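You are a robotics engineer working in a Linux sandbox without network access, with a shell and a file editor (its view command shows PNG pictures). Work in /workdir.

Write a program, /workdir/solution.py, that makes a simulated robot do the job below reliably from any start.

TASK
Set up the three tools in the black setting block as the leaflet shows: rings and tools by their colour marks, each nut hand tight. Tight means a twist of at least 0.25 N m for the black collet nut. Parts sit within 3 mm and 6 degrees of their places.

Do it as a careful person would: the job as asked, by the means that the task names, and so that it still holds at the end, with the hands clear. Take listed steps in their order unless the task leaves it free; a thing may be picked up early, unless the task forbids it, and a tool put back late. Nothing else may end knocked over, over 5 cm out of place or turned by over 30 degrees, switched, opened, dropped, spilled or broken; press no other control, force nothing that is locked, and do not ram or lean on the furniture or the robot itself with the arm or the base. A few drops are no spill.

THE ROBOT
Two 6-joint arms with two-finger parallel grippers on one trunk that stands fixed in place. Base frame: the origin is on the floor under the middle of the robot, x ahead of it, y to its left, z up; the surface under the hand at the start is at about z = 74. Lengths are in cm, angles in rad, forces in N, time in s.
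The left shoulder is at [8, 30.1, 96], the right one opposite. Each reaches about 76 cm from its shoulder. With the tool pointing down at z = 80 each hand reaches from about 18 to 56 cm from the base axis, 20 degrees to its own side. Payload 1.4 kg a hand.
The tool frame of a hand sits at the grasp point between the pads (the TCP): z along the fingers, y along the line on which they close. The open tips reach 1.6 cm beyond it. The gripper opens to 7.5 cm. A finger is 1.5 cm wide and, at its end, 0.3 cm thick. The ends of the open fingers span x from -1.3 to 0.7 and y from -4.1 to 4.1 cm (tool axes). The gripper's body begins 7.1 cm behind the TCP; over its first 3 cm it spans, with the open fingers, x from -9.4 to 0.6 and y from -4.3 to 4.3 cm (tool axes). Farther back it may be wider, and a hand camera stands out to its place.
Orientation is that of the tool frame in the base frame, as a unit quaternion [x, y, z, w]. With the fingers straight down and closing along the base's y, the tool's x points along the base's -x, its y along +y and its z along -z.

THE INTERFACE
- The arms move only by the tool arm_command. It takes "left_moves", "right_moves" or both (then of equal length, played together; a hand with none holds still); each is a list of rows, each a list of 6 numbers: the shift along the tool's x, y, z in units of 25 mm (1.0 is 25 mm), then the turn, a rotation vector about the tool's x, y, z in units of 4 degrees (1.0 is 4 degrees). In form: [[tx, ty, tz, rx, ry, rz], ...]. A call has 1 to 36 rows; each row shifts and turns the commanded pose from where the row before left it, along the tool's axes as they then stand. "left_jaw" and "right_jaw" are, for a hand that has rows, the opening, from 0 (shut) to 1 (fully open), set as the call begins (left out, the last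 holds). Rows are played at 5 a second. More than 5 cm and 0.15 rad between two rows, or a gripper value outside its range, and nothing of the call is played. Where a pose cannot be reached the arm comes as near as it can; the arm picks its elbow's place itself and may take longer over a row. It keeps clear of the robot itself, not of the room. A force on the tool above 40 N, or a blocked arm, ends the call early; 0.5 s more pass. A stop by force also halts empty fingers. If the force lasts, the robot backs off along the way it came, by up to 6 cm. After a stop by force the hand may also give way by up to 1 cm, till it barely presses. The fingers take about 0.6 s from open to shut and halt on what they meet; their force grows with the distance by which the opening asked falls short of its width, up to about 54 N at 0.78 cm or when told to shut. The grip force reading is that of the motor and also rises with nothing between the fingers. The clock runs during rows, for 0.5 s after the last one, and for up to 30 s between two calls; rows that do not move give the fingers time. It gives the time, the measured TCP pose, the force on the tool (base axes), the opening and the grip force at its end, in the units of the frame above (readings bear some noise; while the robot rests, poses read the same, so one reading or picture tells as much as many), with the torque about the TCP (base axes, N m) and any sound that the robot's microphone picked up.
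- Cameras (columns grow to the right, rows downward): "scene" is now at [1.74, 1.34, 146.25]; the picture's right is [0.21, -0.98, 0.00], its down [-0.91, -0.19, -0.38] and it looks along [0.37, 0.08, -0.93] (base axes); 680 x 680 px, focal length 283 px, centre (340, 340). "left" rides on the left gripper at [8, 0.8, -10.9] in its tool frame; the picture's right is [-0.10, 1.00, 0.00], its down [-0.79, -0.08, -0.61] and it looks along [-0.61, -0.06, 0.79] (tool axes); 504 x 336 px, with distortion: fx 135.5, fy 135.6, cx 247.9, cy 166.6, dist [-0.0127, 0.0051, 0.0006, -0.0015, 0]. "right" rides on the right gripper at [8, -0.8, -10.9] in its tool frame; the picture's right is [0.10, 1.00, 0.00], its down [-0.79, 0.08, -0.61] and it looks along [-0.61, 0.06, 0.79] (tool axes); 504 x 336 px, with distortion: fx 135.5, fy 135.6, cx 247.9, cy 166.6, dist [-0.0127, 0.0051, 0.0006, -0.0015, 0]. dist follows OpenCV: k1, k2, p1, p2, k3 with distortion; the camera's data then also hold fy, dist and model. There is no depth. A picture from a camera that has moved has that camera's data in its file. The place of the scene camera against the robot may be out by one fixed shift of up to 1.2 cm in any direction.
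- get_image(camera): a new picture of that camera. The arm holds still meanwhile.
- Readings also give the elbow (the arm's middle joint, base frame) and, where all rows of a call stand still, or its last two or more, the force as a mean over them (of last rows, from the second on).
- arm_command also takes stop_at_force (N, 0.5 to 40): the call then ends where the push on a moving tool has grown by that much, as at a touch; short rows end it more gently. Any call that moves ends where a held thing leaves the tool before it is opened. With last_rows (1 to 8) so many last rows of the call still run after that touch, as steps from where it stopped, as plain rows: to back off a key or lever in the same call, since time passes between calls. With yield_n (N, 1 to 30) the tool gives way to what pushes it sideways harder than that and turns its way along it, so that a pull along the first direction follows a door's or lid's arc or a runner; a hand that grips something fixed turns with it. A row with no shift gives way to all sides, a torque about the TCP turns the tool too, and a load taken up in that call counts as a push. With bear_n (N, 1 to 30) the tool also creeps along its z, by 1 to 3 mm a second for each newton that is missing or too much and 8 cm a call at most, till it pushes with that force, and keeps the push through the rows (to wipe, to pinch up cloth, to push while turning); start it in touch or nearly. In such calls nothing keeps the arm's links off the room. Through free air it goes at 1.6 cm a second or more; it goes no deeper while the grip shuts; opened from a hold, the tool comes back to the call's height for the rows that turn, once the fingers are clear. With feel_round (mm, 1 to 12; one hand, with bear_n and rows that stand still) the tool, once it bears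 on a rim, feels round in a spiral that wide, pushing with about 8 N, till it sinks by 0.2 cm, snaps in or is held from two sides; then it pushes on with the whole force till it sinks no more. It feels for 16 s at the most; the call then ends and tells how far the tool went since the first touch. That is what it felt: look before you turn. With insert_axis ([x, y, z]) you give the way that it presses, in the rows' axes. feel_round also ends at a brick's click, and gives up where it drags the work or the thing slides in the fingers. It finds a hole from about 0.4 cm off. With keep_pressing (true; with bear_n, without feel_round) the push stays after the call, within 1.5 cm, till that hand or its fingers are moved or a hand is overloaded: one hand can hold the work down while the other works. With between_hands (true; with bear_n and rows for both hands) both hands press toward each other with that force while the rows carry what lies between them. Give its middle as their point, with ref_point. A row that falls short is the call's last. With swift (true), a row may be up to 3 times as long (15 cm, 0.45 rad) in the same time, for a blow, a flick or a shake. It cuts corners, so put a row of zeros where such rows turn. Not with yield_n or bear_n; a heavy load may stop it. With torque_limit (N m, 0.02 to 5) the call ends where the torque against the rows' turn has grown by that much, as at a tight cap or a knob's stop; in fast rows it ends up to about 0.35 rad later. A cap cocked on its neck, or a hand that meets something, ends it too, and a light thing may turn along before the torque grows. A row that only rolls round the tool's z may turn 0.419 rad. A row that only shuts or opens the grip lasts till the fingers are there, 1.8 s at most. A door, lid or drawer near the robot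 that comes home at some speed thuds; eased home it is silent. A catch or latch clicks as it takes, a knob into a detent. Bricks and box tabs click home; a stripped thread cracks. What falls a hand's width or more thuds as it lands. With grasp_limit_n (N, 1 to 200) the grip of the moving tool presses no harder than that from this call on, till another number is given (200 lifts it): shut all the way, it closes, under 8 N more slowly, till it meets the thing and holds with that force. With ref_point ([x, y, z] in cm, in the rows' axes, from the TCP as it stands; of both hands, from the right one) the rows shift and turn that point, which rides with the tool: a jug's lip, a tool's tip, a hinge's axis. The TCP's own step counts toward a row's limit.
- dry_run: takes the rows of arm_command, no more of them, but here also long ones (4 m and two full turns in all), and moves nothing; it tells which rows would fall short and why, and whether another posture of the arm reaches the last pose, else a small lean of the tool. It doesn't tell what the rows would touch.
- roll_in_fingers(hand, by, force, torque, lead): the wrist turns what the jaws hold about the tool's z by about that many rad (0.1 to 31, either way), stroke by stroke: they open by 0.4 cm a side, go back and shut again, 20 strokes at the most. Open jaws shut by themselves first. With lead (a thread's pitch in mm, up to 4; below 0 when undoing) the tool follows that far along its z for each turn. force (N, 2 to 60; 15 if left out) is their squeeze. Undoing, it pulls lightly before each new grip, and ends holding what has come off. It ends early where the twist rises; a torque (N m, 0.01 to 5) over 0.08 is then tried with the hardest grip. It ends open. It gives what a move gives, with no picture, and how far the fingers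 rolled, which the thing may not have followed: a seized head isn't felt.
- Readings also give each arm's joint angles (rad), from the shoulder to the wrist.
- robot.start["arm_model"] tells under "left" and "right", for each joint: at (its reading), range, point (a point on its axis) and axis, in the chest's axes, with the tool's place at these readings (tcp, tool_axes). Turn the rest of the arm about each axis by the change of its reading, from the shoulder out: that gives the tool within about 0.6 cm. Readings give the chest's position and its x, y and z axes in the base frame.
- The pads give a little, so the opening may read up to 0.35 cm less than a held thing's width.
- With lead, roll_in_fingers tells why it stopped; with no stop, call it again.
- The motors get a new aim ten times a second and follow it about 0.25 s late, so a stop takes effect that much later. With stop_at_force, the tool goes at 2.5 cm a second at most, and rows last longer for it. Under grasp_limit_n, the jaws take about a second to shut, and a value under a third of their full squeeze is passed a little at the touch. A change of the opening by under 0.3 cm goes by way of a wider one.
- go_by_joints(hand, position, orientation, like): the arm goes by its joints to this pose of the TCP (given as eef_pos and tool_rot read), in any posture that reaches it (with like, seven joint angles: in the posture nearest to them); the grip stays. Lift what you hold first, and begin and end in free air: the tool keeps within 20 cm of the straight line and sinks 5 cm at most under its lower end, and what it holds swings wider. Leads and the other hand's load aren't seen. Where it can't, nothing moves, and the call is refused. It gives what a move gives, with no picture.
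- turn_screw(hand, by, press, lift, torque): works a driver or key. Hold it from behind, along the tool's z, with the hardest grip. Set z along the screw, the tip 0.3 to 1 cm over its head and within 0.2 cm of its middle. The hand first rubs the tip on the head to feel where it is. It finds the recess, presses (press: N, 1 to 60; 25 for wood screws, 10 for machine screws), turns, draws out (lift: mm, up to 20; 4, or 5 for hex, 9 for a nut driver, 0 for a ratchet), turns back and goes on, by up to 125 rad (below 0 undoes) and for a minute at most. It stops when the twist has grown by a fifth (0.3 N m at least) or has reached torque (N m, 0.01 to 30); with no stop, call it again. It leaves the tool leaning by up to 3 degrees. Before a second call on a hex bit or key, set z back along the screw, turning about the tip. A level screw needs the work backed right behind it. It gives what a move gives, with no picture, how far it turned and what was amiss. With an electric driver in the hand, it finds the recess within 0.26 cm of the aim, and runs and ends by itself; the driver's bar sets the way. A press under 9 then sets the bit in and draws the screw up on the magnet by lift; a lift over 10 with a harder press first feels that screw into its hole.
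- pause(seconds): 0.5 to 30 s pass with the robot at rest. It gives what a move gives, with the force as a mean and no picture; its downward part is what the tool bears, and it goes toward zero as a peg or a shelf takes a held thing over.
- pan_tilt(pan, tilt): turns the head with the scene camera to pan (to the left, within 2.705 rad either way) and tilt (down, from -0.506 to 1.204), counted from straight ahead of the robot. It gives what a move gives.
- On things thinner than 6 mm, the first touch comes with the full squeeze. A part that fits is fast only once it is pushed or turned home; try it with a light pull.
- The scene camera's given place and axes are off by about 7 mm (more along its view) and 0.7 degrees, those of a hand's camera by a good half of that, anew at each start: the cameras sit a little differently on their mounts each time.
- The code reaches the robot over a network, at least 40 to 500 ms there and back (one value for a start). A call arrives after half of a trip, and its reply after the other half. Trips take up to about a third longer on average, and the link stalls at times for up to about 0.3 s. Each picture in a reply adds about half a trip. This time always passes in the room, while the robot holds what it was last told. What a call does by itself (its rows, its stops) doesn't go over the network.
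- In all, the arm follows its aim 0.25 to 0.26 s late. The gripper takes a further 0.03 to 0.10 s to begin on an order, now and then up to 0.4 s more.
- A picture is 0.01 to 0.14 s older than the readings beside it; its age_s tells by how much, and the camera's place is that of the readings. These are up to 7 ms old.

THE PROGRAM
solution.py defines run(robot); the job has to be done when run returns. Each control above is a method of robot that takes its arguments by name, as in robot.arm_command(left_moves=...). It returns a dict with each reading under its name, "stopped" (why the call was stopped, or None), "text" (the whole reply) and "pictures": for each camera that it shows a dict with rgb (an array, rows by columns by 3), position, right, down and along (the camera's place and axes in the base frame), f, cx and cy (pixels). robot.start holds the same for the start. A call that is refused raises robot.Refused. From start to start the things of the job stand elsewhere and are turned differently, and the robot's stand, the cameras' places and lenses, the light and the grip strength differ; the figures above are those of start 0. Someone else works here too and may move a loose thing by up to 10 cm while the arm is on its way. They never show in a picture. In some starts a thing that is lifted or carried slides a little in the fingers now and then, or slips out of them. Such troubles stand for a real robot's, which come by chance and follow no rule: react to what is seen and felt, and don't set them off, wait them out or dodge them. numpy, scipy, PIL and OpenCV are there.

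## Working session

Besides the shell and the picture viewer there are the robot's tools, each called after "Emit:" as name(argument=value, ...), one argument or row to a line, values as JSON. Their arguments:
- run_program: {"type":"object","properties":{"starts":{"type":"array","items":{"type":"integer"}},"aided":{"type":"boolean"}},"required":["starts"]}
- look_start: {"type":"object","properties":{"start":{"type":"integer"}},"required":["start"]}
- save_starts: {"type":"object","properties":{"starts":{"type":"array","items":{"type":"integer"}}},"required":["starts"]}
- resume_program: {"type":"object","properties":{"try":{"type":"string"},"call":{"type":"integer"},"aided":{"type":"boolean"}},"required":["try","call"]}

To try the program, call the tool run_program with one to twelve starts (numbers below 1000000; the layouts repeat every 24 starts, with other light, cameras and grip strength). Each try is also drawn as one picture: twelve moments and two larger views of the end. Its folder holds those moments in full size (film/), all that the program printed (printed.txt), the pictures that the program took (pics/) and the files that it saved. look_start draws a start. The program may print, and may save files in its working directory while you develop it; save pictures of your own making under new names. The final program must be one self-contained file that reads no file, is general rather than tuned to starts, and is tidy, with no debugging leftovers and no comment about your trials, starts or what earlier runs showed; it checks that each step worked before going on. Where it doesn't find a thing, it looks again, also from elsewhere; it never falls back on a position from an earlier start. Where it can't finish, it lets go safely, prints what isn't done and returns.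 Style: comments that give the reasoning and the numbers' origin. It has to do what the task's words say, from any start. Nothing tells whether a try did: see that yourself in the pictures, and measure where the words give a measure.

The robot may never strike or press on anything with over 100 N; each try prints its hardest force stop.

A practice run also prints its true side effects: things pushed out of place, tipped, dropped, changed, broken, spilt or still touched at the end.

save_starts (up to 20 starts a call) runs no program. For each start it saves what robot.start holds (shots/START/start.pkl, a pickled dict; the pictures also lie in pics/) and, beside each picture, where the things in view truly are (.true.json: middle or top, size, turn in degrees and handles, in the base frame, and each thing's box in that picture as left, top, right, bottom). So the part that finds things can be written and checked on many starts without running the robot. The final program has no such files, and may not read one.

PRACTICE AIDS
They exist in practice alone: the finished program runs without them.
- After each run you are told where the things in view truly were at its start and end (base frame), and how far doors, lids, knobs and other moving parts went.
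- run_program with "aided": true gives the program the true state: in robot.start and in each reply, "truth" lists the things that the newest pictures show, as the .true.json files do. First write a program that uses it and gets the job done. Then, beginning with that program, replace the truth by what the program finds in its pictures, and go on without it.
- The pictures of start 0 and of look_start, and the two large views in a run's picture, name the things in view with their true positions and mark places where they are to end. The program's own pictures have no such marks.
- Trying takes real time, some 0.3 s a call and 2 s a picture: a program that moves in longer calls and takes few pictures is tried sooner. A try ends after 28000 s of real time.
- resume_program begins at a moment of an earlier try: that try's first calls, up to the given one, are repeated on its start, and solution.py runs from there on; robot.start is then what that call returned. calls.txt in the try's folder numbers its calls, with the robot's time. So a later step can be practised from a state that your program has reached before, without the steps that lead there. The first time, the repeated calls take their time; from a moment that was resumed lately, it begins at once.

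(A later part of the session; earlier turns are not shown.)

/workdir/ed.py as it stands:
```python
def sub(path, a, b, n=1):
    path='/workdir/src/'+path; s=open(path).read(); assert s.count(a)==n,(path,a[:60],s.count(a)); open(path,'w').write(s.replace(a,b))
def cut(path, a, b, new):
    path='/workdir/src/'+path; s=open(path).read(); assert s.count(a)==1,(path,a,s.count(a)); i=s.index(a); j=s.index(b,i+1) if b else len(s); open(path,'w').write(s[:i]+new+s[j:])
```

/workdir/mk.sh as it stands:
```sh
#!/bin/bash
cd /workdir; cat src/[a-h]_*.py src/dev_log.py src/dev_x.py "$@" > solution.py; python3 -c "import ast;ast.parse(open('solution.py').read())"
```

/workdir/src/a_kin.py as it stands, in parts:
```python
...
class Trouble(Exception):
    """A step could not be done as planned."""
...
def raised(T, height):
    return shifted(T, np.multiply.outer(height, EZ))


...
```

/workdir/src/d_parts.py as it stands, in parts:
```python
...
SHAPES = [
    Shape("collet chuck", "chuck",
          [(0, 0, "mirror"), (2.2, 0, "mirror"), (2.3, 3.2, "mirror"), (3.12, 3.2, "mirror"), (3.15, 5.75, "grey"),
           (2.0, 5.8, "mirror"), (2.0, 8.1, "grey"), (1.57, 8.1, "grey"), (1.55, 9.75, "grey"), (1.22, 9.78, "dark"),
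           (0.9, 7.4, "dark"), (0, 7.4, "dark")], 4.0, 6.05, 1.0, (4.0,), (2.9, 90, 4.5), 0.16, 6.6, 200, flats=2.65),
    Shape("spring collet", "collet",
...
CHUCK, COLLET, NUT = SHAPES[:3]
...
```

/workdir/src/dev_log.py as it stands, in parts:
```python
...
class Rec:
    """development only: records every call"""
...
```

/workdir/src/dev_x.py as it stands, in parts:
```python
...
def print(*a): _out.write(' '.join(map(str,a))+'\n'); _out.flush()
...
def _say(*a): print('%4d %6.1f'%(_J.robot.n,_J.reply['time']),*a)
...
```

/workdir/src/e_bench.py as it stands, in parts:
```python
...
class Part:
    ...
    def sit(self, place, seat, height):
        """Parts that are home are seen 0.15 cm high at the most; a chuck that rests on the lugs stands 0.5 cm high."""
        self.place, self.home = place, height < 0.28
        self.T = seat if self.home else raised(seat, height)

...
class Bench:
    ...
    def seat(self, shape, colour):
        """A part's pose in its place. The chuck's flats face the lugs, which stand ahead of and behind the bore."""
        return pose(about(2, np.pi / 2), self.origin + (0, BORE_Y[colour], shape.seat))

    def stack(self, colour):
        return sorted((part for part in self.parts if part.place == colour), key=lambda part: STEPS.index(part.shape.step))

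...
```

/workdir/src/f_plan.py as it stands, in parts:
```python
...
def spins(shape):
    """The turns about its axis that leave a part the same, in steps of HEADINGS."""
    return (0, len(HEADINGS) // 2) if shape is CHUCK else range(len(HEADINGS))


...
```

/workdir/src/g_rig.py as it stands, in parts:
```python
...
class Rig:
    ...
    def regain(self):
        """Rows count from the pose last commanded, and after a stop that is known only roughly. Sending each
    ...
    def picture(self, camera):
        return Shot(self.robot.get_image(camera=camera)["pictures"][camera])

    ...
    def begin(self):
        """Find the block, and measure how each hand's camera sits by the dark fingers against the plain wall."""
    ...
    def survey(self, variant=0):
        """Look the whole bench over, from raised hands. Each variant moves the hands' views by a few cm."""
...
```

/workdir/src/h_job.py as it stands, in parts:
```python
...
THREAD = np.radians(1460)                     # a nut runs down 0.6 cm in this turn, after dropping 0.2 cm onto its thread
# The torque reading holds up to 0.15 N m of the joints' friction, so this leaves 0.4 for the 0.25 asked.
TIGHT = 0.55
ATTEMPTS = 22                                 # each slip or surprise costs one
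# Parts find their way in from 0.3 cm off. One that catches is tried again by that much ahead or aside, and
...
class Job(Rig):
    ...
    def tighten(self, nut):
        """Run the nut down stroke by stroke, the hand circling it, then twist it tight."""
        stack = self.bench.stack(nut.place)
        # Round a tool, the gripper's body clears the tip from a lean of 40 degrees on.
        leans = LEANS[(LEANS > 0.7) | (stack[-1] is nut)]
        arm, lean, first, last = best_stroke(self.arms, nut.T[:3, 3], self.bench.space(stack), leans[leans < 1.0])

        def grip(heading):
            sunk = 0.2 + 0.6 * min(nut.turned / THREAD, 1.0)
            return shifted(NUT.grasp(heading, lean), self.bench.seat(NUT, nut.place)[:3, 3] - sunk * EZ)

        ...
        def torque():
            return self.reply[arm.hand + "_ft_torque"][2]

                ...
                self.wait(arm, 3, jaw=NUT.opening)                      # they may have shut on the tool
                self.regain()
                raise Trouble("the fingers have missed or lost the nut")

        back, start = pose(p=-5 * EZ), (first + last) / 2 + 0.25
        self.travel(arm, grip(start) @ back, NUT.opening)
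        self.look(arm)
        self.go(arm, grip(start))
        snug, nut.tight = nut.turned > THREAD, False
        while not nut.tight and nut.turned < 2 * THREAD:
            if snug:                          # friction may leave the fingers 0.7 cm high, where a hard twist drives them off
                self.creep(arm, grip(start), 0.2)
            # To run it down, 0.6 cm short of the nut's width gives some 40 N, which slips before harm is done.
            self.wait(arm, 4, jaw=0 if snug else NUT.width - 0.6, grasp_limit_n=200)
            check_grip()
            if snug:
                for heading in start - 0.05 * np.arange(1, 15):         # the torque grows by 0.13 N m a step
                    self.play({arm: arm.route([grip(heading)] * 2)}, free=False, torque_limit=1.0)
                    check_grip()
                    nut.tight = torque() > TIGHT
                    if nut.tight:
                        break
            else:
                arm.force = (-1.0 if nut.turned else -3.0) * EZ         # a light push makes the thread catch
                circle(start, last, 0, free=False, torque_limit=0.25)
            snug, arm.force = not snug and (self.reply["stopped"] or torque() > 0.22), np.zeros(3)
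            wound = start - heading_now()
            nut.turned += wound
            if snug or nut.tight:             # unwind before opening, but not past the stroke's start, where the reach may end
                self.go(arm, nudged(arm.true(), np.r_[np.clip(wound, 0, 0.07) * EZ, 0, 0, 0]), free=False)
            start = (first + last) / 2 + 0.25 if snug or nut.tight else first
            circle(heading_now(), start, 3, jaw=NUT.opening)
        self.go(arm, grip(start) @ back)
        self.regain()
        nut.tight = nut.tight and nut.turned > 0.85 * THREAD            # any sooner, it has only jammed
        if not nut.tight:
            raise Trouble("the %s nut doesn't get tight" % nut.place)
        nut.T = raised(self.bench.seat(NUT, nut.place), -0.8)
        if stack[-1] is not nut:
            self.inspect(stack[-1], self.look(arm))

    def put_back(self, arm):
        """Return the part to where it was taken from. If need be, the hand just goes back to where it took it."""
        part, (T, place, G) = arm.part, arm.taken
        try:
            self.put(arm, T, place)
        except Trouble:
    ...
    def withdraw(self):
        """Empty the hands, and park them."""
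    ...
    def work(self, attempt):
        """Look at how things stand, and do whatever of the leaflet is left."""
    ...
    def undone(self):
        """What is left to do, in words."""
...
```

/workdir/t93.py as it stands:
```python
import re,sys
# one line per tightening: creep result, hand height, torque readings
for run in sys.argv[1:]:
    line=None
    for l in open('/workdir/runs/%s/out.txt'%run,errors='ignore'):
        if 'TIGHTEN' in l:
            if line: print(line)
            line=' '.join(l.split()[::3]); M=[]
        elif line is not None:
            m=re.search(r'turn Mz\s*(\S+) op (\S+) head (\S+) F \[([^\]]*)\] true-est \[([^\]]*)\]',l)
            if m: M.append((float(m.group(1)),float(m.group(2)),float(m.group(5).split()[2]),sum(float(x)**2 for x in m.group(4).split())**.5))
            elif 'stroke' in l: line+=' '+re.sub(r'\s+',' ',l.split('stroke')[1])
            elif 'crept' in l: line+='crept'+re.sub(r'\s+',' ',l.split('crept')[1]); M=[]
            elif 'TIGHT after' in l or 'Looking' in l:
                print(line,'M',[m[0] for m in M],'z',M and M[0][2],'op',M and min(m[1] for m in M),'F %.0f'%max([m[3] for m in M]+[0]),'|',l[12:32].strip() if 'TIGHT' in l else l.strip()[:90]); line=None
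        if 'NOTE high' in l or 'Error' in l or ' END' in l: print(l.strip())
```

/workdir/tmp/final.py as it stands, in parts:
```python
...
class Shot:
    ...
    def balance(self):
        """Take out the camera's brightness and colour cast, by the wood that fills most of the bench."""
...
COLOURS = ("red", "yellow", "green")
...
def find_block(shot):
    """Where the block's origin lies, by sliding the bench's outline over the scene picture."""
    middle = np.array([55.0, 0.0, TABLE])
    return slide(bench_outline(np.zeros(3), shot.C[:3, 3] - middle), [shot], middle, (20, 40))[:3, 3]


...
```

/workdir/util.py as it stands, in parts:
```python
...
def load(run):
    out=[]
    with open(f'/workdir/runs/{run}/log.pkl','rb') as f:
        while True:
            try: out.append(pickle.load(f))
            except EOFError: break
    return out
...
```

Emit:
resume_program(
  try="053_start1015",
  call=472,
  aided=true,
)

```text
start 1015: the program ran to its end; ended at 1228 s after 1 calls; force stops 0; side effects: ts nut2 is still touched; picture: runs/056_start1015/film.png
truly, at the start (base frame, cm): bare collet chuck middle [56.2, 30.4, 78.9], turned -19.0 degrees; red marker ring middle [40.2, 25.2, 74.7], turned 62.0 degrees; spring collet middle [47.4, 5.6, 75.7], turned 158.0 degrees; twist drill middle [66.8, -32.5, 80.2], turned -22.0 degrees; bare collet chuck middle [69.8, 31.2, 78.9], turned 155.0 degrees; yellow marker ring middle [51.8, 17.7, 74.7], turned -19.0 degrees; spring collet middle [56.3, -38.9, 75.7], turned -148.0 degrees; countersink middle [48.1, -29.2, 78.3], turned -152.0 degrees; bare collet chuck middle [74.6, 42.4, 78.9], turned 179.0 degrees; green marker ring middle [43.5, 41.4, 74.7], turned -60.0 degrees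; spring collet middle [47.7, -7.3, 75.7], turned 178.0 degrees; edge finder middle [68.8, -27.4, 80.1], turned -22.0 degrees; black collet nut middle [40.1, 7.6, 75.2], turned -170.0 degrees; black collet nut middle [41.7, -6.2, 75.2], turned -160.0 degrees; black collet nut middle [44.9, -22.5, 75.2], turned 49.0 degrees; brass bush middle [43.9, -54.1, 75.0], turned -90.0 degrees
truly, at the end (base frame, cm): bare collet chuck middle [59.4, 3.9, 79.9], turned -90.0 degrees; red marker ring middle [59.4, 14.0, 81.5], turned 101.0 degrees; twist drill middle [66.8, -32.5, 80.2], turned -22.0 degrees; bare collet chuck middle [59.4, 13.9, 79.9], turned 90.0 degrees; yellow marker ring middle [59.4, 4.0, 81.5], turned -37.0 degrees; countersink middle [48.1, -29.2, 78.3], turned -152.0 degrees; bare collet chuck middle [59.4, -6.1, 79.9], turned 90.0 degrees; green marker ring middle [59.4, -6.1, 81.5], turned -61.0 degrees; edge finder middle [68.8, -27.4, 80.1], turned -22.0 degrees; black collet nut middle [59.4, 13.9, 85.1], turned -171.0 degrees; black collet nut middle [59.4, 3.9, 85.1], turned -157.0 degrees; black collet nut middle [59.4, -6.1, 85.2], turned -94.0 degrees; collet stand middle [55.9, -24.1, 74.8], turned -90.0 degrees; tool setting leaflet middle [82.4, 4.9, 87.3], turned -90.0 degrees; tool stand middle [68.8, -27.4, 75.5], turned -112.0 degrees; aluminium gripper finger middle [43.9, 57.9, 77.1], turned -90.0 degrees
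time: 1227.1
right_eef_pos: [58.89, -5.22, 86.45]
right_tool_rot: [0.333, 0.812, -0.135, 0.459]
right_wrist_force: [2.1, 1.6, 1.5]
right_ft_torque: [-0.04, 0.11, 0.04]
right_opening: 4.05
right_grip_force: 40.3
right_joint angles: [0.628, 1.126, 0.0, 0.742, 0.883, 2.515, 1.204]
right_elbow: [26.9, -14.8, 107.4]
right joints allow a turn about the tool's z of: [0.698, -0.349]
[([59.4, 13.9, 85.1], -171.0, 0), ([59.4, 3.9, 85.1], -157.0, 0), ([59.4, -6.1, 85.2], -94.0, 0)]
```

```bash
cd /workdir && cp old/final_052.py solution.py
```

```text
(no output)
```

View /tmp/m.png

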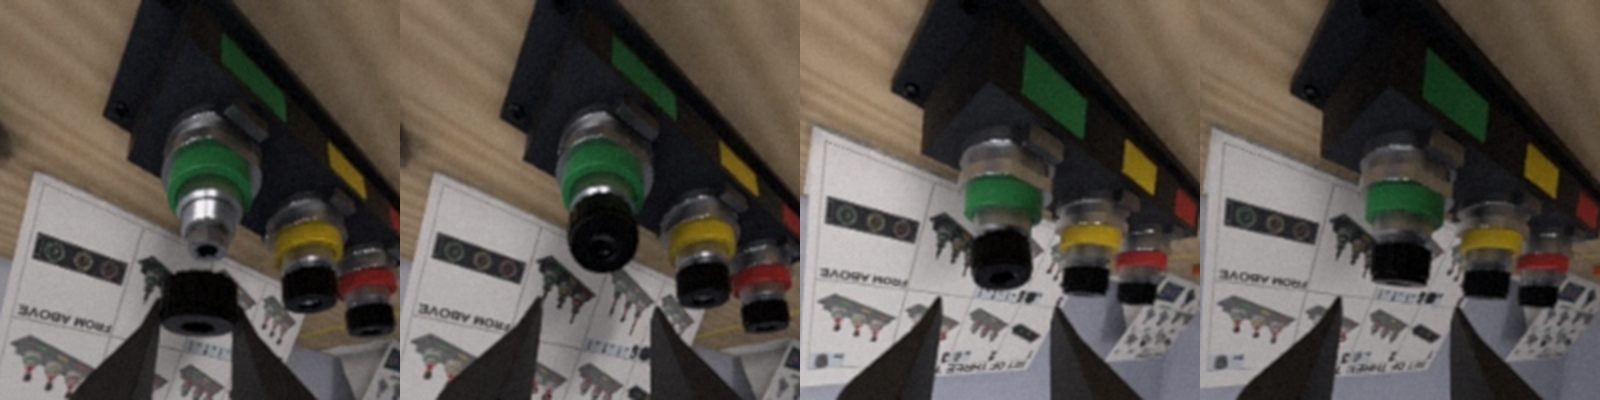

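```bash
cd /workdir && cat > solution.py <<'E'
def run(robot):
    print(" ".join(l[6:] for l in robot.start["text"].split("\n") if not l.startswith(("left_", "chest", "head","right_el","right_j","right j"))))
    r = robot.get_image(camera="right")
    print([(t["centre"], t.get("yaw"), t.get("tilt")) for t in (r.get("truth") or []) if ("nut" in t["name"] or "collet" in t["name"]) and abs(t["centre"][1]+6)<2])
E
grep -n "class Part" -A32 src/e_bench.py | cut -c1-170; grep -n "turned\|\.tight\|\.home" src/[d-g]_*.py | cut -c1-190
```

```text
6:class Part:
7-    def __init__(self, shape, T):
8-        self.shape, self.T = shape, T
9-        self.place, self.home = None, False   # the colour of the place where it sits, and whether right down
10-        self.turned, self.tight = 0.0, False  # of a nut
11-        self.found_anew = False               # it had been lost, and so may have fallen on its head
12-
13-    def sit(self, place, seat, height):
14-        """Parts that are home are seen 0.15 cm high at the most; a chuck that rests on the lugs stands 0.5 cm high."""
15-        self.place, self.home = place, height < 0.28
16-        self.T = seat if self.home else raised(seat, height)
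17-
18-    @property
19-    def middle(self):
20-        return apply(self.T, self.shape.height / 2 * EZ)
21-
22-    @property
23-    def done(self):
24-        return self.home and self.shape.colour in (None, self.place)
25-
26-
27-class Volume:
28-    """What the pictures show at each point of the space over the bench: the mean look of each material, and
29-    whether any of them sees bare wood through the point."""
30-
31-    X, Y, Z, STEP = np.arange(21.0, 88.0, 0.5), np.arange(-72.0, 72.0, 0.5), np.arange(0.5, 12.0, 1.0), 0.5
32-
33-    def __init__(self, shots):
34-        self.shots = shots
35-        P = np.stack(np.meshgrid(self.X, self.Y, TABLE + self.Z, indexing="ij"), axis=-1).astype(np.float32)
36-        total, count = np.zeros(P.shape[:3] + (len(MATERIALS),), np.float32), np.zeros(P.shape[:3], np.float32)
37-        bare = np.zeros(P.shape[:3], np.float32)
38-        for shot in shots:
src/d_parts.py:36:    """A turned part. Its profile runs from the foot up the outside and down the bore, as (radius,
src/e_bench.py:9:        self.place, self.home = None, False   # the colour of the place where it sits, and whether right down
src/e_bench.py:10:        self.turned, self.tight = 0.0, False  # of a nut
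src/e_bench.py:15:        self.place, self.home = place, height < 0.28
src/e_bench.py:16:        self.T = seat if self.home else raised(seat, height)
src/e_bench.py:24:        return self.home and self.shape.colour in (None, self.place)
src/e_bench.py:82:    turned = attitude(np.radians(np.arange(0, 360, 22.5)), np.radians(180 - tilt))
src/e_bench.py:83:    return [pose(R, (TABLE + height) * EZ - shape.height / 2 * R[:, 2] * (1, 1, 0)) for R in turned]
src/f_plan.py:43:    """A lying part's pose once pads that close askew have turned it about its waist."""
src/f_plan.py:340:    """The arm, the lean, and the first and last heading with which a nut can be turned furthest at a time."""
```

Emit:
resume_program(
  try="053_start1015",
  call=423,
  aided=true,
)

```text
start 1015: the program ran to its end; ended at 1042 s after 1 calls; force stops 0; side effects: ts nut2 is still touched; picture: runs/057_start1015/film.png
truly, at the start (base frame, cm): bare collet chuck middle [56.2, 30.4, 78.9], turned -19.0 degrees; red marker ring middle [40.2, 25.2, 74.7], turned 62.0 degrees; spring collet middle [47.4, 5.6, 75.7], turned 158.0 degrees; twist drill middle [66.8, -32.5, 80.2], turned -22.0 degrees; bare collet chuck middle [69.8, 31.2, 78.9], turned 155.0 degrees; yellow marker ring middle [51.8, 17.7, 74.7], turned -19.0 degrees; spring collet middle [56.3, -38.9, 75.7], turned -148.0 degrees; countersink middle [48.1, -29.2, 78.3], turned -152.0 degrees; bare collet chuck middle [74.6, 42.4, 78.9], turned 179.0 degrees; green marker ring middle [43.5, 41.4, 74.7], turned -60.0 degrees; spring collet middle [47.7, -7.3, 75.7], turned 178.0 degrees; edge finder middle [68.8, -27.4, 80.1], turned -22.0 degrees; black collet nut middle [40.1, 7.6, 75.2], turned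 -170.0 degrees; black collet nut middle [41.7, -6.2, 75.2], turned -160.0 degrees; black collet nut middle [44.9, -22.5, 75.2], turned 49.0 degrees; brass bush middle [43.9, -54.1, 75.0], turned -90.0 degrees
truly, at the end (base frame, cm): bare collet chuck middle [59.4, 3.9, 79.9], turned -90.0 degrees; red marker ring middle [59.4, 14.0, 81.5], turned 101.0 degrees; spring collet middle [59.4, 4.0, 84.1], turned 163.0 degrees; twist drill middle [66.8, -32.5, 80.2], turned -22.0 degrees; bare collet chuck middle [59.4, 13.9, 79.9], turned 90.0 degrees; yellow marker ring middle [59.4, 4.0, 81.5], turned -37.0 degrees; spring collet middle [59.4, -6.1, 84.1], turned -99.0 degrees; countersink middle [48.1, -29.2, 78.3], turned -152.0 degrees; bare collet chuck middle [59.4, -6.1, 79.9], turned 92.0 degrees; green marker ring middle [59.4, -6.1, 81.5], turned -59.0 degrees; spring collet middle [59.4, 14.0, 84.1], turned -163.0 degrees; edge finder middle [68.8, -27.4, 80.1], turned -22.0 degrees; black collet nut middle [59.4, 13.9, 85.1], turned -171.0 degrees; black collet nut middle [59.4, 3.9, 85.1], turned -157.0 degrees; black collet nut middle [59.0, -6.2, 85.3], turned 98.0 degrees; collet stand middle [55.9, -24.1, 74.8], turned -90.0 degrees
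1041.6 eef_pos: [58.21, -6.11, 87.75] tool_rot: [-0.228, 0.842, 0.161, 0.462] wrist_force: [-2.8, -0.2, 0.6] mean force: [-3.01, -1.31, 0.54] ft_torque: [0.01, -0.01, 0.04] opening: 4.0 grip_force: 30.4
[([59.4, -6.1, 84.1], -99.0, 0), ([59.4, -6.1, 79.9], 92.0, 0), ([59.0, -6.2, 85.3], 98.0, 20)]
```

Emit:
resume_program(
  try="053_start1015",
  call=424,
  aided=true,
)

```text
start 1015: the program ran to its end; ended at 1045 s after 1 calls; force stops 0; side effects: ts nut2 is still touched; picture: runs/058_start1015/film.png
truly, at the start (base frame, cm): bare collet chuck middle [56.2, 30.4, 78.9], turned -19.0 degrees; red marker ring middle [40.2, 25.2, 74.7], turned 62.0 degrees; spring collet middle [47.4, 5.6, 75.7], turned 158.0 degrees; twist drill middle [66.8, -32.5, 80.2], turned -22.0 degrees; bare collet chuck middle [69.8, 31.2, 78.9], turned 155.0 degrees; yellow marker ring middle [51.8, 17.7, 74.7], turned -19.0 degrees; spring collet middle [56.3, -38.9, 75.7], turned -148.0 degrees; countersink middle [48.1, -29.2, 78.3], turned -152.0 degrees; bare collet chuck middle [74.6, 42.4, 78.9], turned 179.0 degrees; green marker ring middle [43.5, 41.4, 74.7], turned -60.0 degrees; spring collet middle [47.7, -7.3, 75.7], turned 178.0 degrees; edge finder middle [68.8, -27.4, 80.1], turned -22.0 degrees; black collet nut middle [40.1, 7.6, 75.2], turned -170.0 degrees; black collet nut middle [41.7, -6.2, 75.2], turned -160.0 degrees; black collet nut middle [44.9, -22.5, 75.2], turned 49.0 degrees; brass bush middle [43.9, -54.1, 75.0], turned -90.0 degrees
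truly, at the end (base frame, cm): bare collet chuck middle [59.4, 3.9, 79.9], turned -90.0 degrees; red marker ring middle [59.4, 14.0, 81.5], turned 101.0 degrees; twist drill middle [66.8, -32.5, 80.2], turned -22.0 degrees; bare collet chuck middle [59.4, 13.9, 79.9], turned 90.0 degrees; yellow marker ring middle [59.4, 4.0, 81.5], turned -37.0 degrees; countersink middle [48.1, -29.2, 78.3], turned -152.0 degrees; bare collet chuck middle [59.4, -6.1, 79.9], turned 91.0 degrees; green marker ring middle [59.4, -6.1, 81.5], turned -60.0 degrees; edge finder middle [68.8, -27.4, 80.1], turned -22.0 degrees; black collet nut middle [59.4, 13.9, 85.1], turned -171.0 degrees; black collet nut middle [59.4, 3.9, 85.1], turned -157.0 degrees; black collet nut middle [59.2, -5.8, 85.3], turned 25.0 degrees; collet stand middle [55.9, -24.1, 74.8], turned -90.0 degrees; tool setting leaflet middle [82.4, 4.9, 87.3], turned -90.0 degrees; tool stand middle [68.8, -27.4, 75.5], turned -112.0 degrees; aluminium gripper finger middle [43.9, 57.9, 77.1], turned -90.0 degrees
1044.8 eef_pos: [58.95, -5.06, 87.4] tool_rot: [0.333, 0.811, -0.13, 0.462] wrist_force: [-1.6, -1.7, 3.0] ft_torque: [-0.03, 0.07, 0.04] opening: 4.0 grip_force: 30.2
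[([59.4, -6.1, 79.9], 91.0, 0), ([59.2, -5.8, 85.3], 25.0, 18)]
```

Emit:
resume_program(
  try="053_start1015",
  call=427,
  aided=true,
)

```text
start 1015: the program ran to its end; ended at 1057 s after 1 calls; force stops 0; side effects: ts nut2 is still touched; picture: runs/059_start1015/film.png
truly, at the start (base frame, cm): bare collet chuck middle [56.2, 30.4, 78.9], turned -19.0 degrees; red marker ring middle [40.2, 25.2, 74.7], turned 62.0 degrees; spring collet middle [47.4, 5.6, 75.7], turned 158.0 degrees; twist drill middle [66.8, -32.5, 80.2], turned -22.0 degrees; bare collet chuck middle [69.8, 31.2, 78.9], turned 155.0 degrees; yellow marker ring middle [51.8, 17.7, 74.7], turned -19.0 degrees; spring collet middle [56.3, -38.9, 75.7], turned -148.0 degrees; countersink middle [48.1, -29.2, 78.3], turned -152.0 degrees; bare collet chuck middle [74.6, 42.4, 78.9], turned 179.0 degrees; green marker ring middle [43.5, 41.4, 74.7], turned -60.0 degrees; spring collet middle [47.7, -7.3, 75.7], turned 178.0 degrees; edge finder middle [68.8, -27.4, 80.1], turned -22.0 degrees; black collet nut middle [40.1, 7.6, 75.2], turned -170.0 degrees; black collet nut middle [41.7, -6.2, 75.2], turned -160.0 degrees; black collet nut middle [44.9, -22.5, 75.2], turned 49.0 degrees; brass bush middle [43.9, -54.1, 75.0], turned -90.0 degrees
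truly, at the end (base frame, cm): bare collet chuck middle [59.4, 3.9, 79.9], turned -90.0 degrees; red marker ring middle [59.4, 14.0, 81.5], turned 101.0 degrees; twist drill middle [66.8, -32.5, 80.2], turned -22.0 degrees; bare collet chuck middle [59.4, 13.9, 79.9], turned 90.0 degrees; yellow marker ring middle [59.4, 4.0, 81.5], turned -37.0 degrees; countersink middle [48.1, -29.2, 78.3], turned -152.0 degrees; bare collet chuck middle [59.4, -6.1, 79.9], turned 91.0 degrees; green marker ring middle [59.4, -6.1, 81.5], turned -60.0 degrees; edge finder middle [68.8, -27.4, 80.1], turned -22.0 degrees; black collet nut middle [59.4, 13.9, 85.1], turned -171.0 degrees; black collet nut middle [59.4, 3.9, 85.1], turned -157.0 degrees; black collet nut middle [59.7, -6.1, 85.3], turned -96.0 degrees; collet stand middle [55.9, -24.1, 74.8], turned -90.0 degrees; tool setting leaflet middle [82.4, 4.9, 87.3], turned -90.0 degrees; tool stand middle [68.8, -27.4, 75.5], turned -112.0 degrees; aluminium gripper finger middle [43.9, 57.9, 77.1], turned -90.0 degrees
1056.1 eef_pos: [59.21, -5.25, 87.4] tool_rot: [0.338, 0.807, -0.129, 0.467] wrist_force: [-4.7, -5.4, 0.4] ft_torque: [0.0, 0.0, 0.04] opening: 4.0 grip_force: 31.0
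[([59.4, -6.1, 79.9], 91.0, 0), ([59.7, -6.2, 85.3], -96.0, 16)]
```

```bash
cd /workdir && cp old/final_052.py solution.py
```

```text
(no output)
```

```bash
cd /workdir && grep -n "def next_move" -A36 src/f_plan.py | cut -c1-170; grep -n "def take_in" -A42 src/e_bench.py | cut -c1-170; cat runs/0[234]*/out.txt | grep -a "TIGHT after" | awk '{print $5}' | sort -n | awk '{a[NR]=$1} END {print NR, a[1], a[2], a[int(NR/2)], a[NR-3], a[NR-2], a[NR-1], a[NR]}'; cat runs/0[234]*/out.txt | grep -a "  standing collet nut" | awk '{print $7}' | sort -n | awk '{a[NR]=$1} END {print NR, a[1], a[2], a[3], a[int(NR/2)], a[NR-1], a[NR]}'
```

```text
235:def next_move(bench, arms, step):
236-    """The move to make next in this step of the leaflet, or None when the step is done."""
237-    todo = [colour for colour in COLOURS if not bench.has(step, colour)]
238-    if not todo:
239-        return None
240-    empty = [colour for colour in COLOURS if not bench.stack(colour)]
241-    if empty:                                 # what stands behind the block is fetched while it still can be
242-        for part in sorted(bench.parts, key=lambda part: part.shape is CHUCK):
243-            planner = planner_for(bench, arms, part) if not part.place and part.T[0, 3] > bench.origin[0] else None
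244-            if planner and planner.walled_in():
245-                move = (cheapest(map(planner.toward, empty)) if part.shape is CHUCK
246-                        else planner.detour(part.shape.colour or "yellow"))
247-                if np.isfinite(move.cost):
248-                    return move
249-    planners = [planner_for(bench, arms, part) for part in bench.parts if part.shape.step == step and not part.done]
250-    moves = {(i, j): planner.toward(colour) for i, planner in enumerate(planners) for j, colour in enumerate(todo)
251-             if planner.shape.colour in (None, colour)
252-             and all(part.done or part is planner.part for part in bench.stack(colour))}
253-    costs = np.full((len(planners), len(todo)), 999.0)
254-    for pair, move in moves.items():
255-        costs[pair] = min(move.cost, 99)
256-    shared_out = [moves[pair] for pair in zip(*linear_sum_assignment(costs)) if costs[pair] < 99]
257-    if not shared_out:
258-        raise Trouble("no %s in sight and reach for the %s place" % (step, todo[0]))
259-    # A tool that has to wait in another's chuck goes first, and on from there at once.
260-    return min(shared_out, key=lambda move: move.cost - 50 * any(
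261-        place not in (None, move.part.shape.colour or place) for place in (move.place, move.part.place)))
262-
263-
264-def paced(arm, vias):
265-    """Rows of readings through the vias: at most 3.2 cm and 0.1 rad a row, with corners and ends rounded off."""
266-    rows = [vias[0]] * 5
267-    for a, b in zip(vias, vias[1:]):
268-        T = arm.roughly(np.linspace(a, b, 9))
269-        way = np.linalg.norm(np.diff(T[:, :3, 3], axis=0), axis=1).max()
270-        turn = np.linalg.norm(rotvec(T[1:, :3, :3] @ T[:-1, :3, :3].swapaxes(1, 2)), axis=1).max()
271-        rows += list(np.linspace(a, b, int(np.ceil(max(8 * way / 3.2, 8 * turn / 0.1, np.abs(b - a).max() / 0.13))) + 1)[1:])
209:    def take_in(self, shots):
210-        """Find the loose parts, first where they are thought to be, and whatever else lies about."""
211-        if self.fixed is None:
212-            self.fixed = self.furniture(shots[::2])
213-        volume, loose = Volume(shots), [part for part in self.parts if not part.place]
214-        for part in loose:
215-            part.T, score = settled(part.shape, part.T, volume.nearest(part.middle), 0.3)
216-            if score < 1.15:
217-                self.parts.remove(part)
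218-        first, shapes, standing_ones = self.first_clutter is None, sorted(SHAPES, key=lambda s: -s.height * s.radius), {}
219-        for shape in filter(self.lacking, shapes):
220-            standing_ones[shape] = self.candidates(volume, shape, toppled=False)
221-            self.adopt(shape, standing_ones[shape], -np.inf if first else 1.25)
222-        for shape in filter(self.lacking, shapes):                      # in the course of the work, parts may topple
223-            self.find_seated(volume, shape)
224-            if self.lacking(shape) and not first:
225-                self.adopt(shape, standing_ones[shape] + self.candidates(volume, shape, toppled=True))
226-        self.clutter = self.unexplained(volume)
227-        self.first_clutter = self.clutter if first else self.first_clutter
228-
229-    def unexplained(self, volume):
230-        """The heights of whatever else hides the wood. Between the tapes the tool stand, 3 cm high, is the
231-        tallest; the neighbouring work places have parts of up to 6.2 cm."""
232-        at = (GRID[..., :2] - (volume.X[0], volume.Y[0]))[..., ::-1] / volume.STEP
233-        covered = cv2.remap(np.uint8(volume.covered), at.astype(np.float32), None, cv2.INTER_NEAREST) > 0
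234-        known = np.maximum(self.fixed, self.heights(part for part in self.parts if lies(part.T) or not part.shape.slim))
235-        x, y, _ = np.moveaxis(GRID - self.origin, -1, 0)
236-        covered &= (cv2.dilate(known, np.ones((5, 5))) == 0) & (abs(abs(y) - 41) > 1.5) & (x > -23)
237-        return cv2.morphologyEx(np.uint8(covered), cv2.MORPH_OPEN, np.ones((2, 2))) * np.where(abs(y) < 41, 3.0, 6.5)
238 1458 1460 1473 1773 1775 1895 1903
112 -0.62 -0.56 -0.53 -0.39 -0.12 0.02
```

```bash
cd /workdir && python3 - <<'E'
from ed import sub
sub('h_job.py','''# The torque reading holds up to 0.15 N m of the joints' friction, so this leaves 0.4 for the 0.25 asked.
TIGHT = 0.55
''','''# The torque reading holds up to 0.15 N m of the joints' friction, so TIGHT leaves 0.4 for the 0.25 asked.
# Weak fingers may slip round the nut sooner; then it has to read FIRM again and again.
TIGHT, FIRM = 0.55, 0.4
''')
sub('h_job.py','''        """Run the nut down stroke by stroke, the hand circling it, then twist it tight."""
''','''        """Run the nut down stroke by stroke, the hand circling it, then twist it tight. A nut that has come to lie
        askew drops past the start of its thread and only spins. It is left to be set on anew."""
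''')
sub('h_job.py','''        snug, nut.tight = nut.turned > THREAD, False
        while not nut.tight and nut.turned < 2 * THREAD:
''','''        snug, nut.tight, twists = nut.turned > THREAD, False, np.zeros(1)
        enough = max(nut.turned, THREAD) + THREAD                       # a thread may catch over a turn late
        while not nut.tight and nut.turned < enough:
''')
sub('h_job.py','''                    nut.tight = torque() > TIGHT
''','''                    twists = np.append(twists, torque())
                    nut.tight = twists[-1] > TIGHT or np.sum(twists > FIRM) > 6
''')
sub('h_job.py','''        nut.tight = nut.tight and nut.turned > 0.85 * THREAD            # any sooner, it has only jammed
        if not nut.tight:
            raise Trouble("the %s nut doesn't get tight" % nut.place)
        nut.T = raised(self.bench.seat(NUT, nut.place), -0.8)
        if stack[-1] is not nut:
''','''        nut.T = raised(self.bench.seat(NUT, nut.place), -0.8)
        nut.tight = nut.tight and nut.turned > 0.85 * THREAD            # any sooner, it has only jammed
        if twists.max() < 0.3 and stack[-1] is nut:
            print("Setting the %s nut on anew: its thread hasn't caught" % nut.place)
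            nut.home, nut.turned = False, 0.0
        elif not nut.tight:
            raise Trouble("the %s nut doesn't get tight" % nut.place)
        elif stack[-1] is not nut:
''')
E
grep -n "def seat" -A8 src/e_bench.py | cut -c1-160; grep -n "def stack" -A8 src/e_bench.py | cut -c1-160
cat > src/exp19.py <<'E'

def run(robot):
    start=dict(robot.start); start['pictures']={c:robot.get_image(camera=c)['pictures'][c] for c in ('left','right','scene')}
    robot=Rec(robot); robot.start=start
    try:
        job=Job(robot); job.regain(); job.begin()
        scene=job.picture('scene'); scene.balance(); job.bench=B=Bench(find_block(scene))
        for colour in COLOURS:
            for shape in [s for s in SHAPES if s.step!='tool' and s.colour in (None,colour)]:
                p=Part(shape,None); p.sit(colour,B.seat(shape,colour),0); B.parts.append(p)
                if shape is NUT and colour!='green': p.turned,p.tight,p.T=THREAD+.1,True,raised(p.T,-.8)
        job.survey(0)
        for attempt in range(3):
            try:
                job.work(attempt)
                if not job.undone(): break
            except (Trouble,ValueError) as t: print('Looking again',t)
        job.withdraw(); _say('END',job.undone())
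    except Exception: print(_tb.format_exc())
    _print('ended')
E
./mk.sh src/exp19.py
```

```text
118:    def seat(self, shape, colour):
119-        """A part's pose in its place. The chuck's flats face the lugs, which stand ahead of and behind the bore."""
120-        return pose(about(2, np.pi / 2), self.origin + (0, BORE_Y[colour], shape.seat))
121-
122-    def stack(self, colour):
123-        return sorted((part for part in self.parts if part.place == colour), key=lambda part: STEPS.index(part.shape.step))
124-
125-    def has(self, step, colour):
126-        return any(part.shape.step == step and part.done for part in self.stack(colour))
122:    def stack(self, colour):
123-        return sorted((part for part in self.parts if part.place == colour), key=lambda part: STEPS.index(part.shape.step))
124-
125-    def has(self, step, colour):
126-        return any(part.shape.step == step and part.done for part in self.stack(colour))
127-
128-    def outline(self, eye):
129-        return bench_outline(self.origin, eye, [colour for colour in COLOURS if not self.stack(colour)])
130-
```

Emit:
resume_program(
  try="053_start1015",
  call=504,
  aided=true,
)

```text
start 1015: the program ran to its end; ended at 2209 s after 342 calls; force stops 1, the hardest at 40 N; side effects: none; picture: runs/060_start1015/film.png
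truly, at the start (base frame, cm): bare collet chuck middle [56.2, 30.4, 78.9], turned -19.0 degrees; red marker ring middle [40.2, 25.2, 74.7], turned 62.0 degrees; spring collet middle [47.4, 5.6, 75.7], turned 158.0 degrees; twist drill middle [66.8, -32.5, 80.2], turned -22.0 degrees; bare collet chuck middle [69.8, 31.2, 78.9], turned 155.0 degrees; yellow marker ring middle [51.8, 17.7, 74.7], turned -19.0 degrees; spring collet middle [56.3, -38.9, 75.7], turned -148.0 degrees; countersink middle [48.1, -29.2, 78.3], turned -152.0 degrees; bare collet chuck middle [74.6, 42.4, 78.9], turned 179.0 degrees; green marker ring middle [43.5, 41.4, 74.7], turned -60.0 degrees; spring collet middle [47.7, -7.3, 75.7], turned 178.0 degrees; edge finder middle [68.8, -27.4, 80.1], turned -22.0 degrees; black collet nut middle [40.1, 7.6, 75.2], turned -170.0 degrees; black collet nut middle [41.7, -6.2, 75.2], turned -160.0 degrees; black collet nut middle [44.9, -22.5, 75.2], turned 49.0 degrees; brass bush middle [43.9, -54.1, 75.0], turned -90.0 degrees
truly, at the end (base frame, cm): bare collet chuck middle [59.4, 3.9, 79.9], turned -90.0 degrees; red marker ring middle [59.4, 13.9, 81.5], turned 102.0 degrees; twist drill middle [59.4, 13.9, 88.1], turned 20.0 degrees; bare collet chuck middle [59.4, 13.9, 79.9], turned 90.0 degrees; yellow marker ring middle [59.4, 3.9, 81.5], turned -37.0 degrees; countersink middle [59.4, 3.9, 86.7], turned -152.0 degrees; bare collet chuck middle [59.4, -6.1, 79.9], turned 90.0 degrees; green marker ring middle [59.3, -6.1, 81.5], turned -61.0 degrees; edge finder middle [59.4, -6.1, 88.0], turned 18.0 degrees; black collet nut middle [59.4, 13.9, 85.1], turned -171.0 degrees; black collet nut middle [59.4, 3.9, 85.1], turned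 -158.0 degrees; black collet nut middle [59.4, -6.1, 85.1], turned -77.0 degrees; aluminium gripper finger middle [43.9, 57.9, 77.1], turned -90.0 degrees; aluminium gripper finger middle [43.9, 50.9, 77.1], turned -90.0 degrees; toothed steel jaw middle [43.9, 69.0, 76.2], turned -90.0 degrees; brass bush middle [43.9, -54.1, 75.0], turned -90.0 degrees
truly, parts that move: white box right front ear turns from 90 (shut) to 0 (open) degrees: -0 at the start, -0 to -0 on the way, -0 at the end
ended
```

```bash
cd /workdir && cp old/final_052.py solution.py; R=$(ls runs | tail -1); echo $R; grep -av "turn Mz\|locate share" runs/$R/out.txt | sed 's/  */ /g' | cut -c1-150 | head -34; python3 t93.py $R | cut -c1-200
```

```text
060_start1015
 26 1377.1 SURVEY origin [59. 3.2 74. ] lacking [] lying [] cpu 6 mem 374
 26 1377.1 WITHDRAW head pan, tilt: [0.002, 0.998] []
 47 1416.8 SURVEY origin [59. 3.2 74. ] lacking [] lying [] cpu 8 mem 374
 47 1416.8 TIGHTEN green
 47 1416.8 stroke right [ 57. 80. -40.]
Setting the green nut on anew: its thread hasn't caught
 129 1717.0 TIGHT after 0 true-est [0.1 0. 0.1] tilt 0/0
 129 1717.0 FETCH collet nut [59. -6.8 83.95] right lean 36 head 30 cost 0.1 -> green 
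 133 1725.8 at grasp [-0.12 0.03 0.16]
Looking again stopped in row 2 (right hand): the force on the tool passed its limit at 40 N (the readings are from after the stop); the commanded pose
 137 1731.4 WITHDRAW stops so far: 1, the hardest at 40 N []
 140 1735.9 inhand d [0. 0. 0.08] true-est [0.14 0.07 0.11] tilt 0/0
 143 1742.6 crept 2 [-0.03 0.02 -0.1 ]
 144 1744.4 down cmd 0.05 foot [-0.05 -0.01 0.45] F [0.1 0.4 2.6] true-est [0.04 0.01 0.15] tilt 0/0
 145 1745.8 down cmd -0.10 foot [-0.04 -0.01 0.45] F [0.9 1.4 4.9] true-est [0.04 0.01 0.15] tilt 0/0
 146 1747.2 down cmd -0.50 foot [0.03 0.01 0.48] F [ 0.1 -0.2 7.1] true-est [-0.03 -0. 0.12] tilt 0/0
 149 1752.1 PUT true-est [-0.1 0. 0.6] tilt 0/0
 150 1752.1 standing collet nut dz -0.34 score 0.68
 171 1787.6 SURVEY origin [59. 3.2 74. ] lacking [] lying [] cpu 13 mem 374
 171 1787.6 TIGHTEN green
 171 1787.6 stroke right [ 57. 80. -40.]
 213 1952.0 ## stopped in row 14 (right hand): the torque grew by the amount asked; the commanded pose is now the measured one
 216 1958.6 crept 1 [ 0.01 0.09 -0.02]
 230 1978.5 TIGHT after 1497 true-est [ 0. 0. -0.] tilt 0/0
 230 1978.5 FETCH edge finder [ 68.44 -28.06 74.5 ] right lean 48 head -20 cost 0.4 -> green 
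 233 1985.3 seen score 2.97 moved [0.08 0.02 0. ] true-est [-0.12 -0.05 0. ] tilt 0/0
 234 1988.2 at grasp [-0.09 -0.06 -0.03]
 236 1993.4 lifted op 1.73 true-est [-0.13 -0.1 -0.28] tilt 1/0
 239 2000.7 inhand d [ 0.01 0. -0.02] true-est [ 0.08 -0.03 -0.06] tilt 0/0
 243 2010.0 crept 3 [0.01 0. 0.01]
 244 2011.8 down cmd 2.40 foot [0.02 0.12 2.54] F [-0.7 0.8 0.6] true-est [-0.12 -0.1 -0.04] tilt 0/0
 245 2014.0 down cmd -0.10 foot [ 0.1 -0.02 -0.02] F [0.1 0.5 1.4] true-est [-0.11 -0.06 0.02] tilt 0/0
 248 2019.2 PUT true-est [0. 0. 0.] tilt 0/0
 249 2019.2 standing edge finder dz -0.08 score 0.43
47 green  right [ 57. 80. -40.]  M [0.04, 0.04, -0.06, 0.1, -0.03, 0.03, -0.01, 0.03, -0.06, 0.01, -0.03, 0.04, -0.05, 0.03, -0.04, 0.03, -0.03, -0.01, -0.04, 0.04, -0.01, 0.01, -0.02, 0.02, 0.02, 0.0
171 green  right [ 57. 80. -40.] crept 1 [ 0.01 0.09 -0.02]  M [0.02, 0.09, 0.22, 0.31, 0.31, 0.42, 0.41, 0.53, 0.58, -0.14] z 1.99 op 4.05 F 6 | TIGHT after 1497 t
287 red  left [ 48. 40. -80.] crept 1 [-0.02 0.02 -0.04]  M [0.08, 0.18, 0.41, 0.45, 0.66, -0.1] z 2.0 op 4.06 F 8 | TIGHT after 1475 t
304 yellow  left [ 45. 20. -70.] crept 3 [ 0.01 0.04 -0. ]  M [0.02, 0.17, 0.28, 0.57, -0.08] z 1.97 op 4.06 F 8 | TIGHT after 1472 t
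320 green  right [ 51. 80. -30.] crept 1 [ 0.07 0.09 -0.01]  M [0.08, 0.13, 0.42, 0.56, -0.09] z 1.86 op 4.04 F 4 | TIGHT after 1503 t
339 2208.5 END []
```

```bash
cd /workdir && python3 - <<'E'
import pickle,numpy as np
np.set_printoptions(precision=2,suppress=True,linewidth=200)
f=open('runs/060_start1015/log.pkl','rb')
while True:
    try: n,name,k,r=pickle.load(f)
    except EOFError: break
    if 132<=n<=147 and name!='note':
        m=np.array(k.get('right_moves',np.zeros((0,6))))
        T=[(t['centre'],t['tilt']) for t in (r.get('truth') or []) if ('nut' in t['name'] or 'chuck' in t['name']) and abs(t['centre'][1]+6)<2] if name=='get_image' else ''
        print(n,name,len(m),(m[:,:3]*2.5).sum(0),r.get('right_eef_pos'),r.get('right_wrist_force'),r.get('right_opening'),(r.get('stopped') or '')[:60],T,[l for l in r.get('text','').split('\n') if 'sound' in l or 'heard' in l])
        if n in (135,): print(np.linalg.norm(m[:,:3],axis=1)*2.5)
E
```

```text
132 get_image 0 [0. 0. 0.] None None None  [([59.4, -6.1, 79.9], 0), ([59.5, -6.1, 85.2], 0)] []
133 arm_command 5 [ 2.38 -0.27  2.83] [58.35, -6.06, 86.85] [-0.5, 0.1, 1.6] 6.25   []
134 arm_command 8 [-0.    0.02 -0.02] [58.3, -6.13, 86.32] [-1.4, -0.7, 0.1] 4.11   []
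135 arm_command 6 [-4.61 -0.43 -4.54] [58.37, -6.26, 86.8] [-1.6, 0.3, -0.4] 4.11 stopped in row 2 (right hand): the force on the tool passed   []
[3.96 0.86 0.86 0.55 0.23 0.07]
136 go_by_joints 0 [0. 0. 0.] [58.37, -6.26, 86.81] [-2.6, -0.1, -0.6] 4.11   []
137 go_by_joints 0 [0. 0. 0.] [58.37, -6.24, 86.82] [-4.0, -1.3, -1.8] 4.11   []
138 arm_command 7 [-2.78 -0.37 -3.16] [58.55, -6.52, 89.42] [0.1, -0.6, -2.6] 4.11   []
139 arm_command 7 [1.54 0.53 1.42] [58.37, -6.26, 89.68] [-2.2, -1.4, -0.8] 4.11   []
140 get_image 0 [0. 0. 0.] None None None  [([59.4, -6.1, 79.9], 0), ([59.4, -6.2, 88.7], 0)] []
141 arm_command 4 [1.02 0.06 1.41] [58.43, -6.06, 88.18] [0.6, 0.2, 0.9] 4.11   []
142 arm_command 7 [ 0.21 -0.1   0.07] [58.52, -5.99, 88.02] [-0.5, -0.2, 1.1] 4.11   []
143 arm_command 7 [ 0.3  -0.09  0.02] [58.36, -6.11, 87.67] [-0.1, 0.5, 0.9] 4.11   []
144 arm_command 5 [ 0.86 -0.44  1.07] [58.43, -6.33, 86.75] [0.1, 0.4, 2.6] 4.11   []
145 arm_command 3 [ 0.09 -0.14  0.11] [58.44, -6.35, 86.75] [0.9, 1.4, 4.9] 4.11   []
146 arm_command 3 [ 0.25 -0.    0.31] [58.46, -6.35, 86.72] [0.1, -0.2, 7.1] 4.11   []
147 arm_command 3 [-1.74  0.09 -2.12] [58.4, -6.4, 86.86] [-3.4, -1.4, -2.1] 4.11   []
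```

```bash
cd /workdir && cat src/[a-h]_*.py > solution.py && cp solution.py old/final_061.py && cp -r src old/src_061 && md5sum solution.py && sed -n '/    def tighten/,/    def put_back/p' solution.py | sed -n '1,4p;22,80p'
```

```text
4695a53a6e62df402da8889dbdd66d63  solution.py
    def tighten(self, nut):
        """Run the nut down stroke by stroke, the hand circling it, then twist it tight. A nut that has come to lie
        askew drops past the start of its thread and only spins. It is left to be set on anew."""
        stack = self.bench.stack(nut.place)

        def check_grip():
            if abs(arm.opening - NUT.width) > 0.45:
                self.wait(arm, 3, jaw=NUT.opening)                      # they may have shut on the tool
                self.regain()
                raise Trouble("the fingers have missed or lost the nut")

        back, start = pose(p=-5 * EZ), (first + last) / 2 + 0.25
        self.travel(arm, grip(start) @ back, NUT.opening)
        self.look(arm)
        self.go(arm, grip(start))
        snug, nut.tight, twists = nut.turned > THREAD, False, np.zeros(1)
        enough = max(nut.turned, THREAD) + THREAD                       # a thread may catch over a turn late
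        while not nut.tight and nut.turned < enough:
            if snug:                          # friction may leave the fingers 0.7 cm high, where a hard twist drives them off
                self.creep(arm, grip(start), 0.2)
            # To run it down, 0.6 cm short of the nut's width gives some 40 N, which slips before harm is done.
            self.wait(arm, 4, jaw=0 if snug else NUT.width - 0.6, grasp_limit_n=200)
            check_grip()
            if snug:
                for heading in start - 0.05 * np.arange(1, 15):         # the torque grows by 0.13 N m a step
                    self.play({arm: arm.route([grip(heading)] * 2)}, free=False, torque_limit=1.0)
                    check_grip()
                    twists = np.append(twists, torque())
                    nut.tight = twists[-1] > TIGHT or np.sum(twists > FIRM) > 6
                    if nut.tight:
                        break
            else:
                arm.force = (-1.0 if nut.turned else -3.0) * EZ         # a light push makes the thread catch
                circle(start, last, 0, free=False, torque_limit=0.25)
            snug, arm.force = not snug and (self.reply["stopped"] or torque() > 0.22), np.zeros(3)
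            wound = start - heading_now()
            nut.turned += wound
            if snug or nut.tight:             # unwind before opening, but not past the stroke's start, where the reach may end
                self.go(arm, nudged(arm.true(), np.r_[np.clip(wound, 0, 0.07) * EZ, 0, 0, 0]), free=False)
            start = (first + last) / 2 + 0.25 if snug or nut.tight else first
            circle(heading_now(), start, 3, jaw=NUT.opening)
        self.go(arm, grip(start) @ back)
        self.regain()
        nut.T = raised(self.bench.seat(NUT, nut.place), -0.8)
        nut.tight = nut.tight and nut.turned > 0.85 * THREAD            # any sooner, it has only jammed
        if twists.max() < 0.3 and stack[-1] is nut:
            print("Setting the %s nut on anew: its thread hasn't caught" % nut.place)
            nut.home, nut.turned = False, 0.0
        elif not nut.tight:
            raise Trouble("the %s nut doesn't get tight" % nut.place)
        elif stack[-1] is not nut:
            self.inspect(stack[-1], self.look(arm))

    def put_back(self, arm):
```

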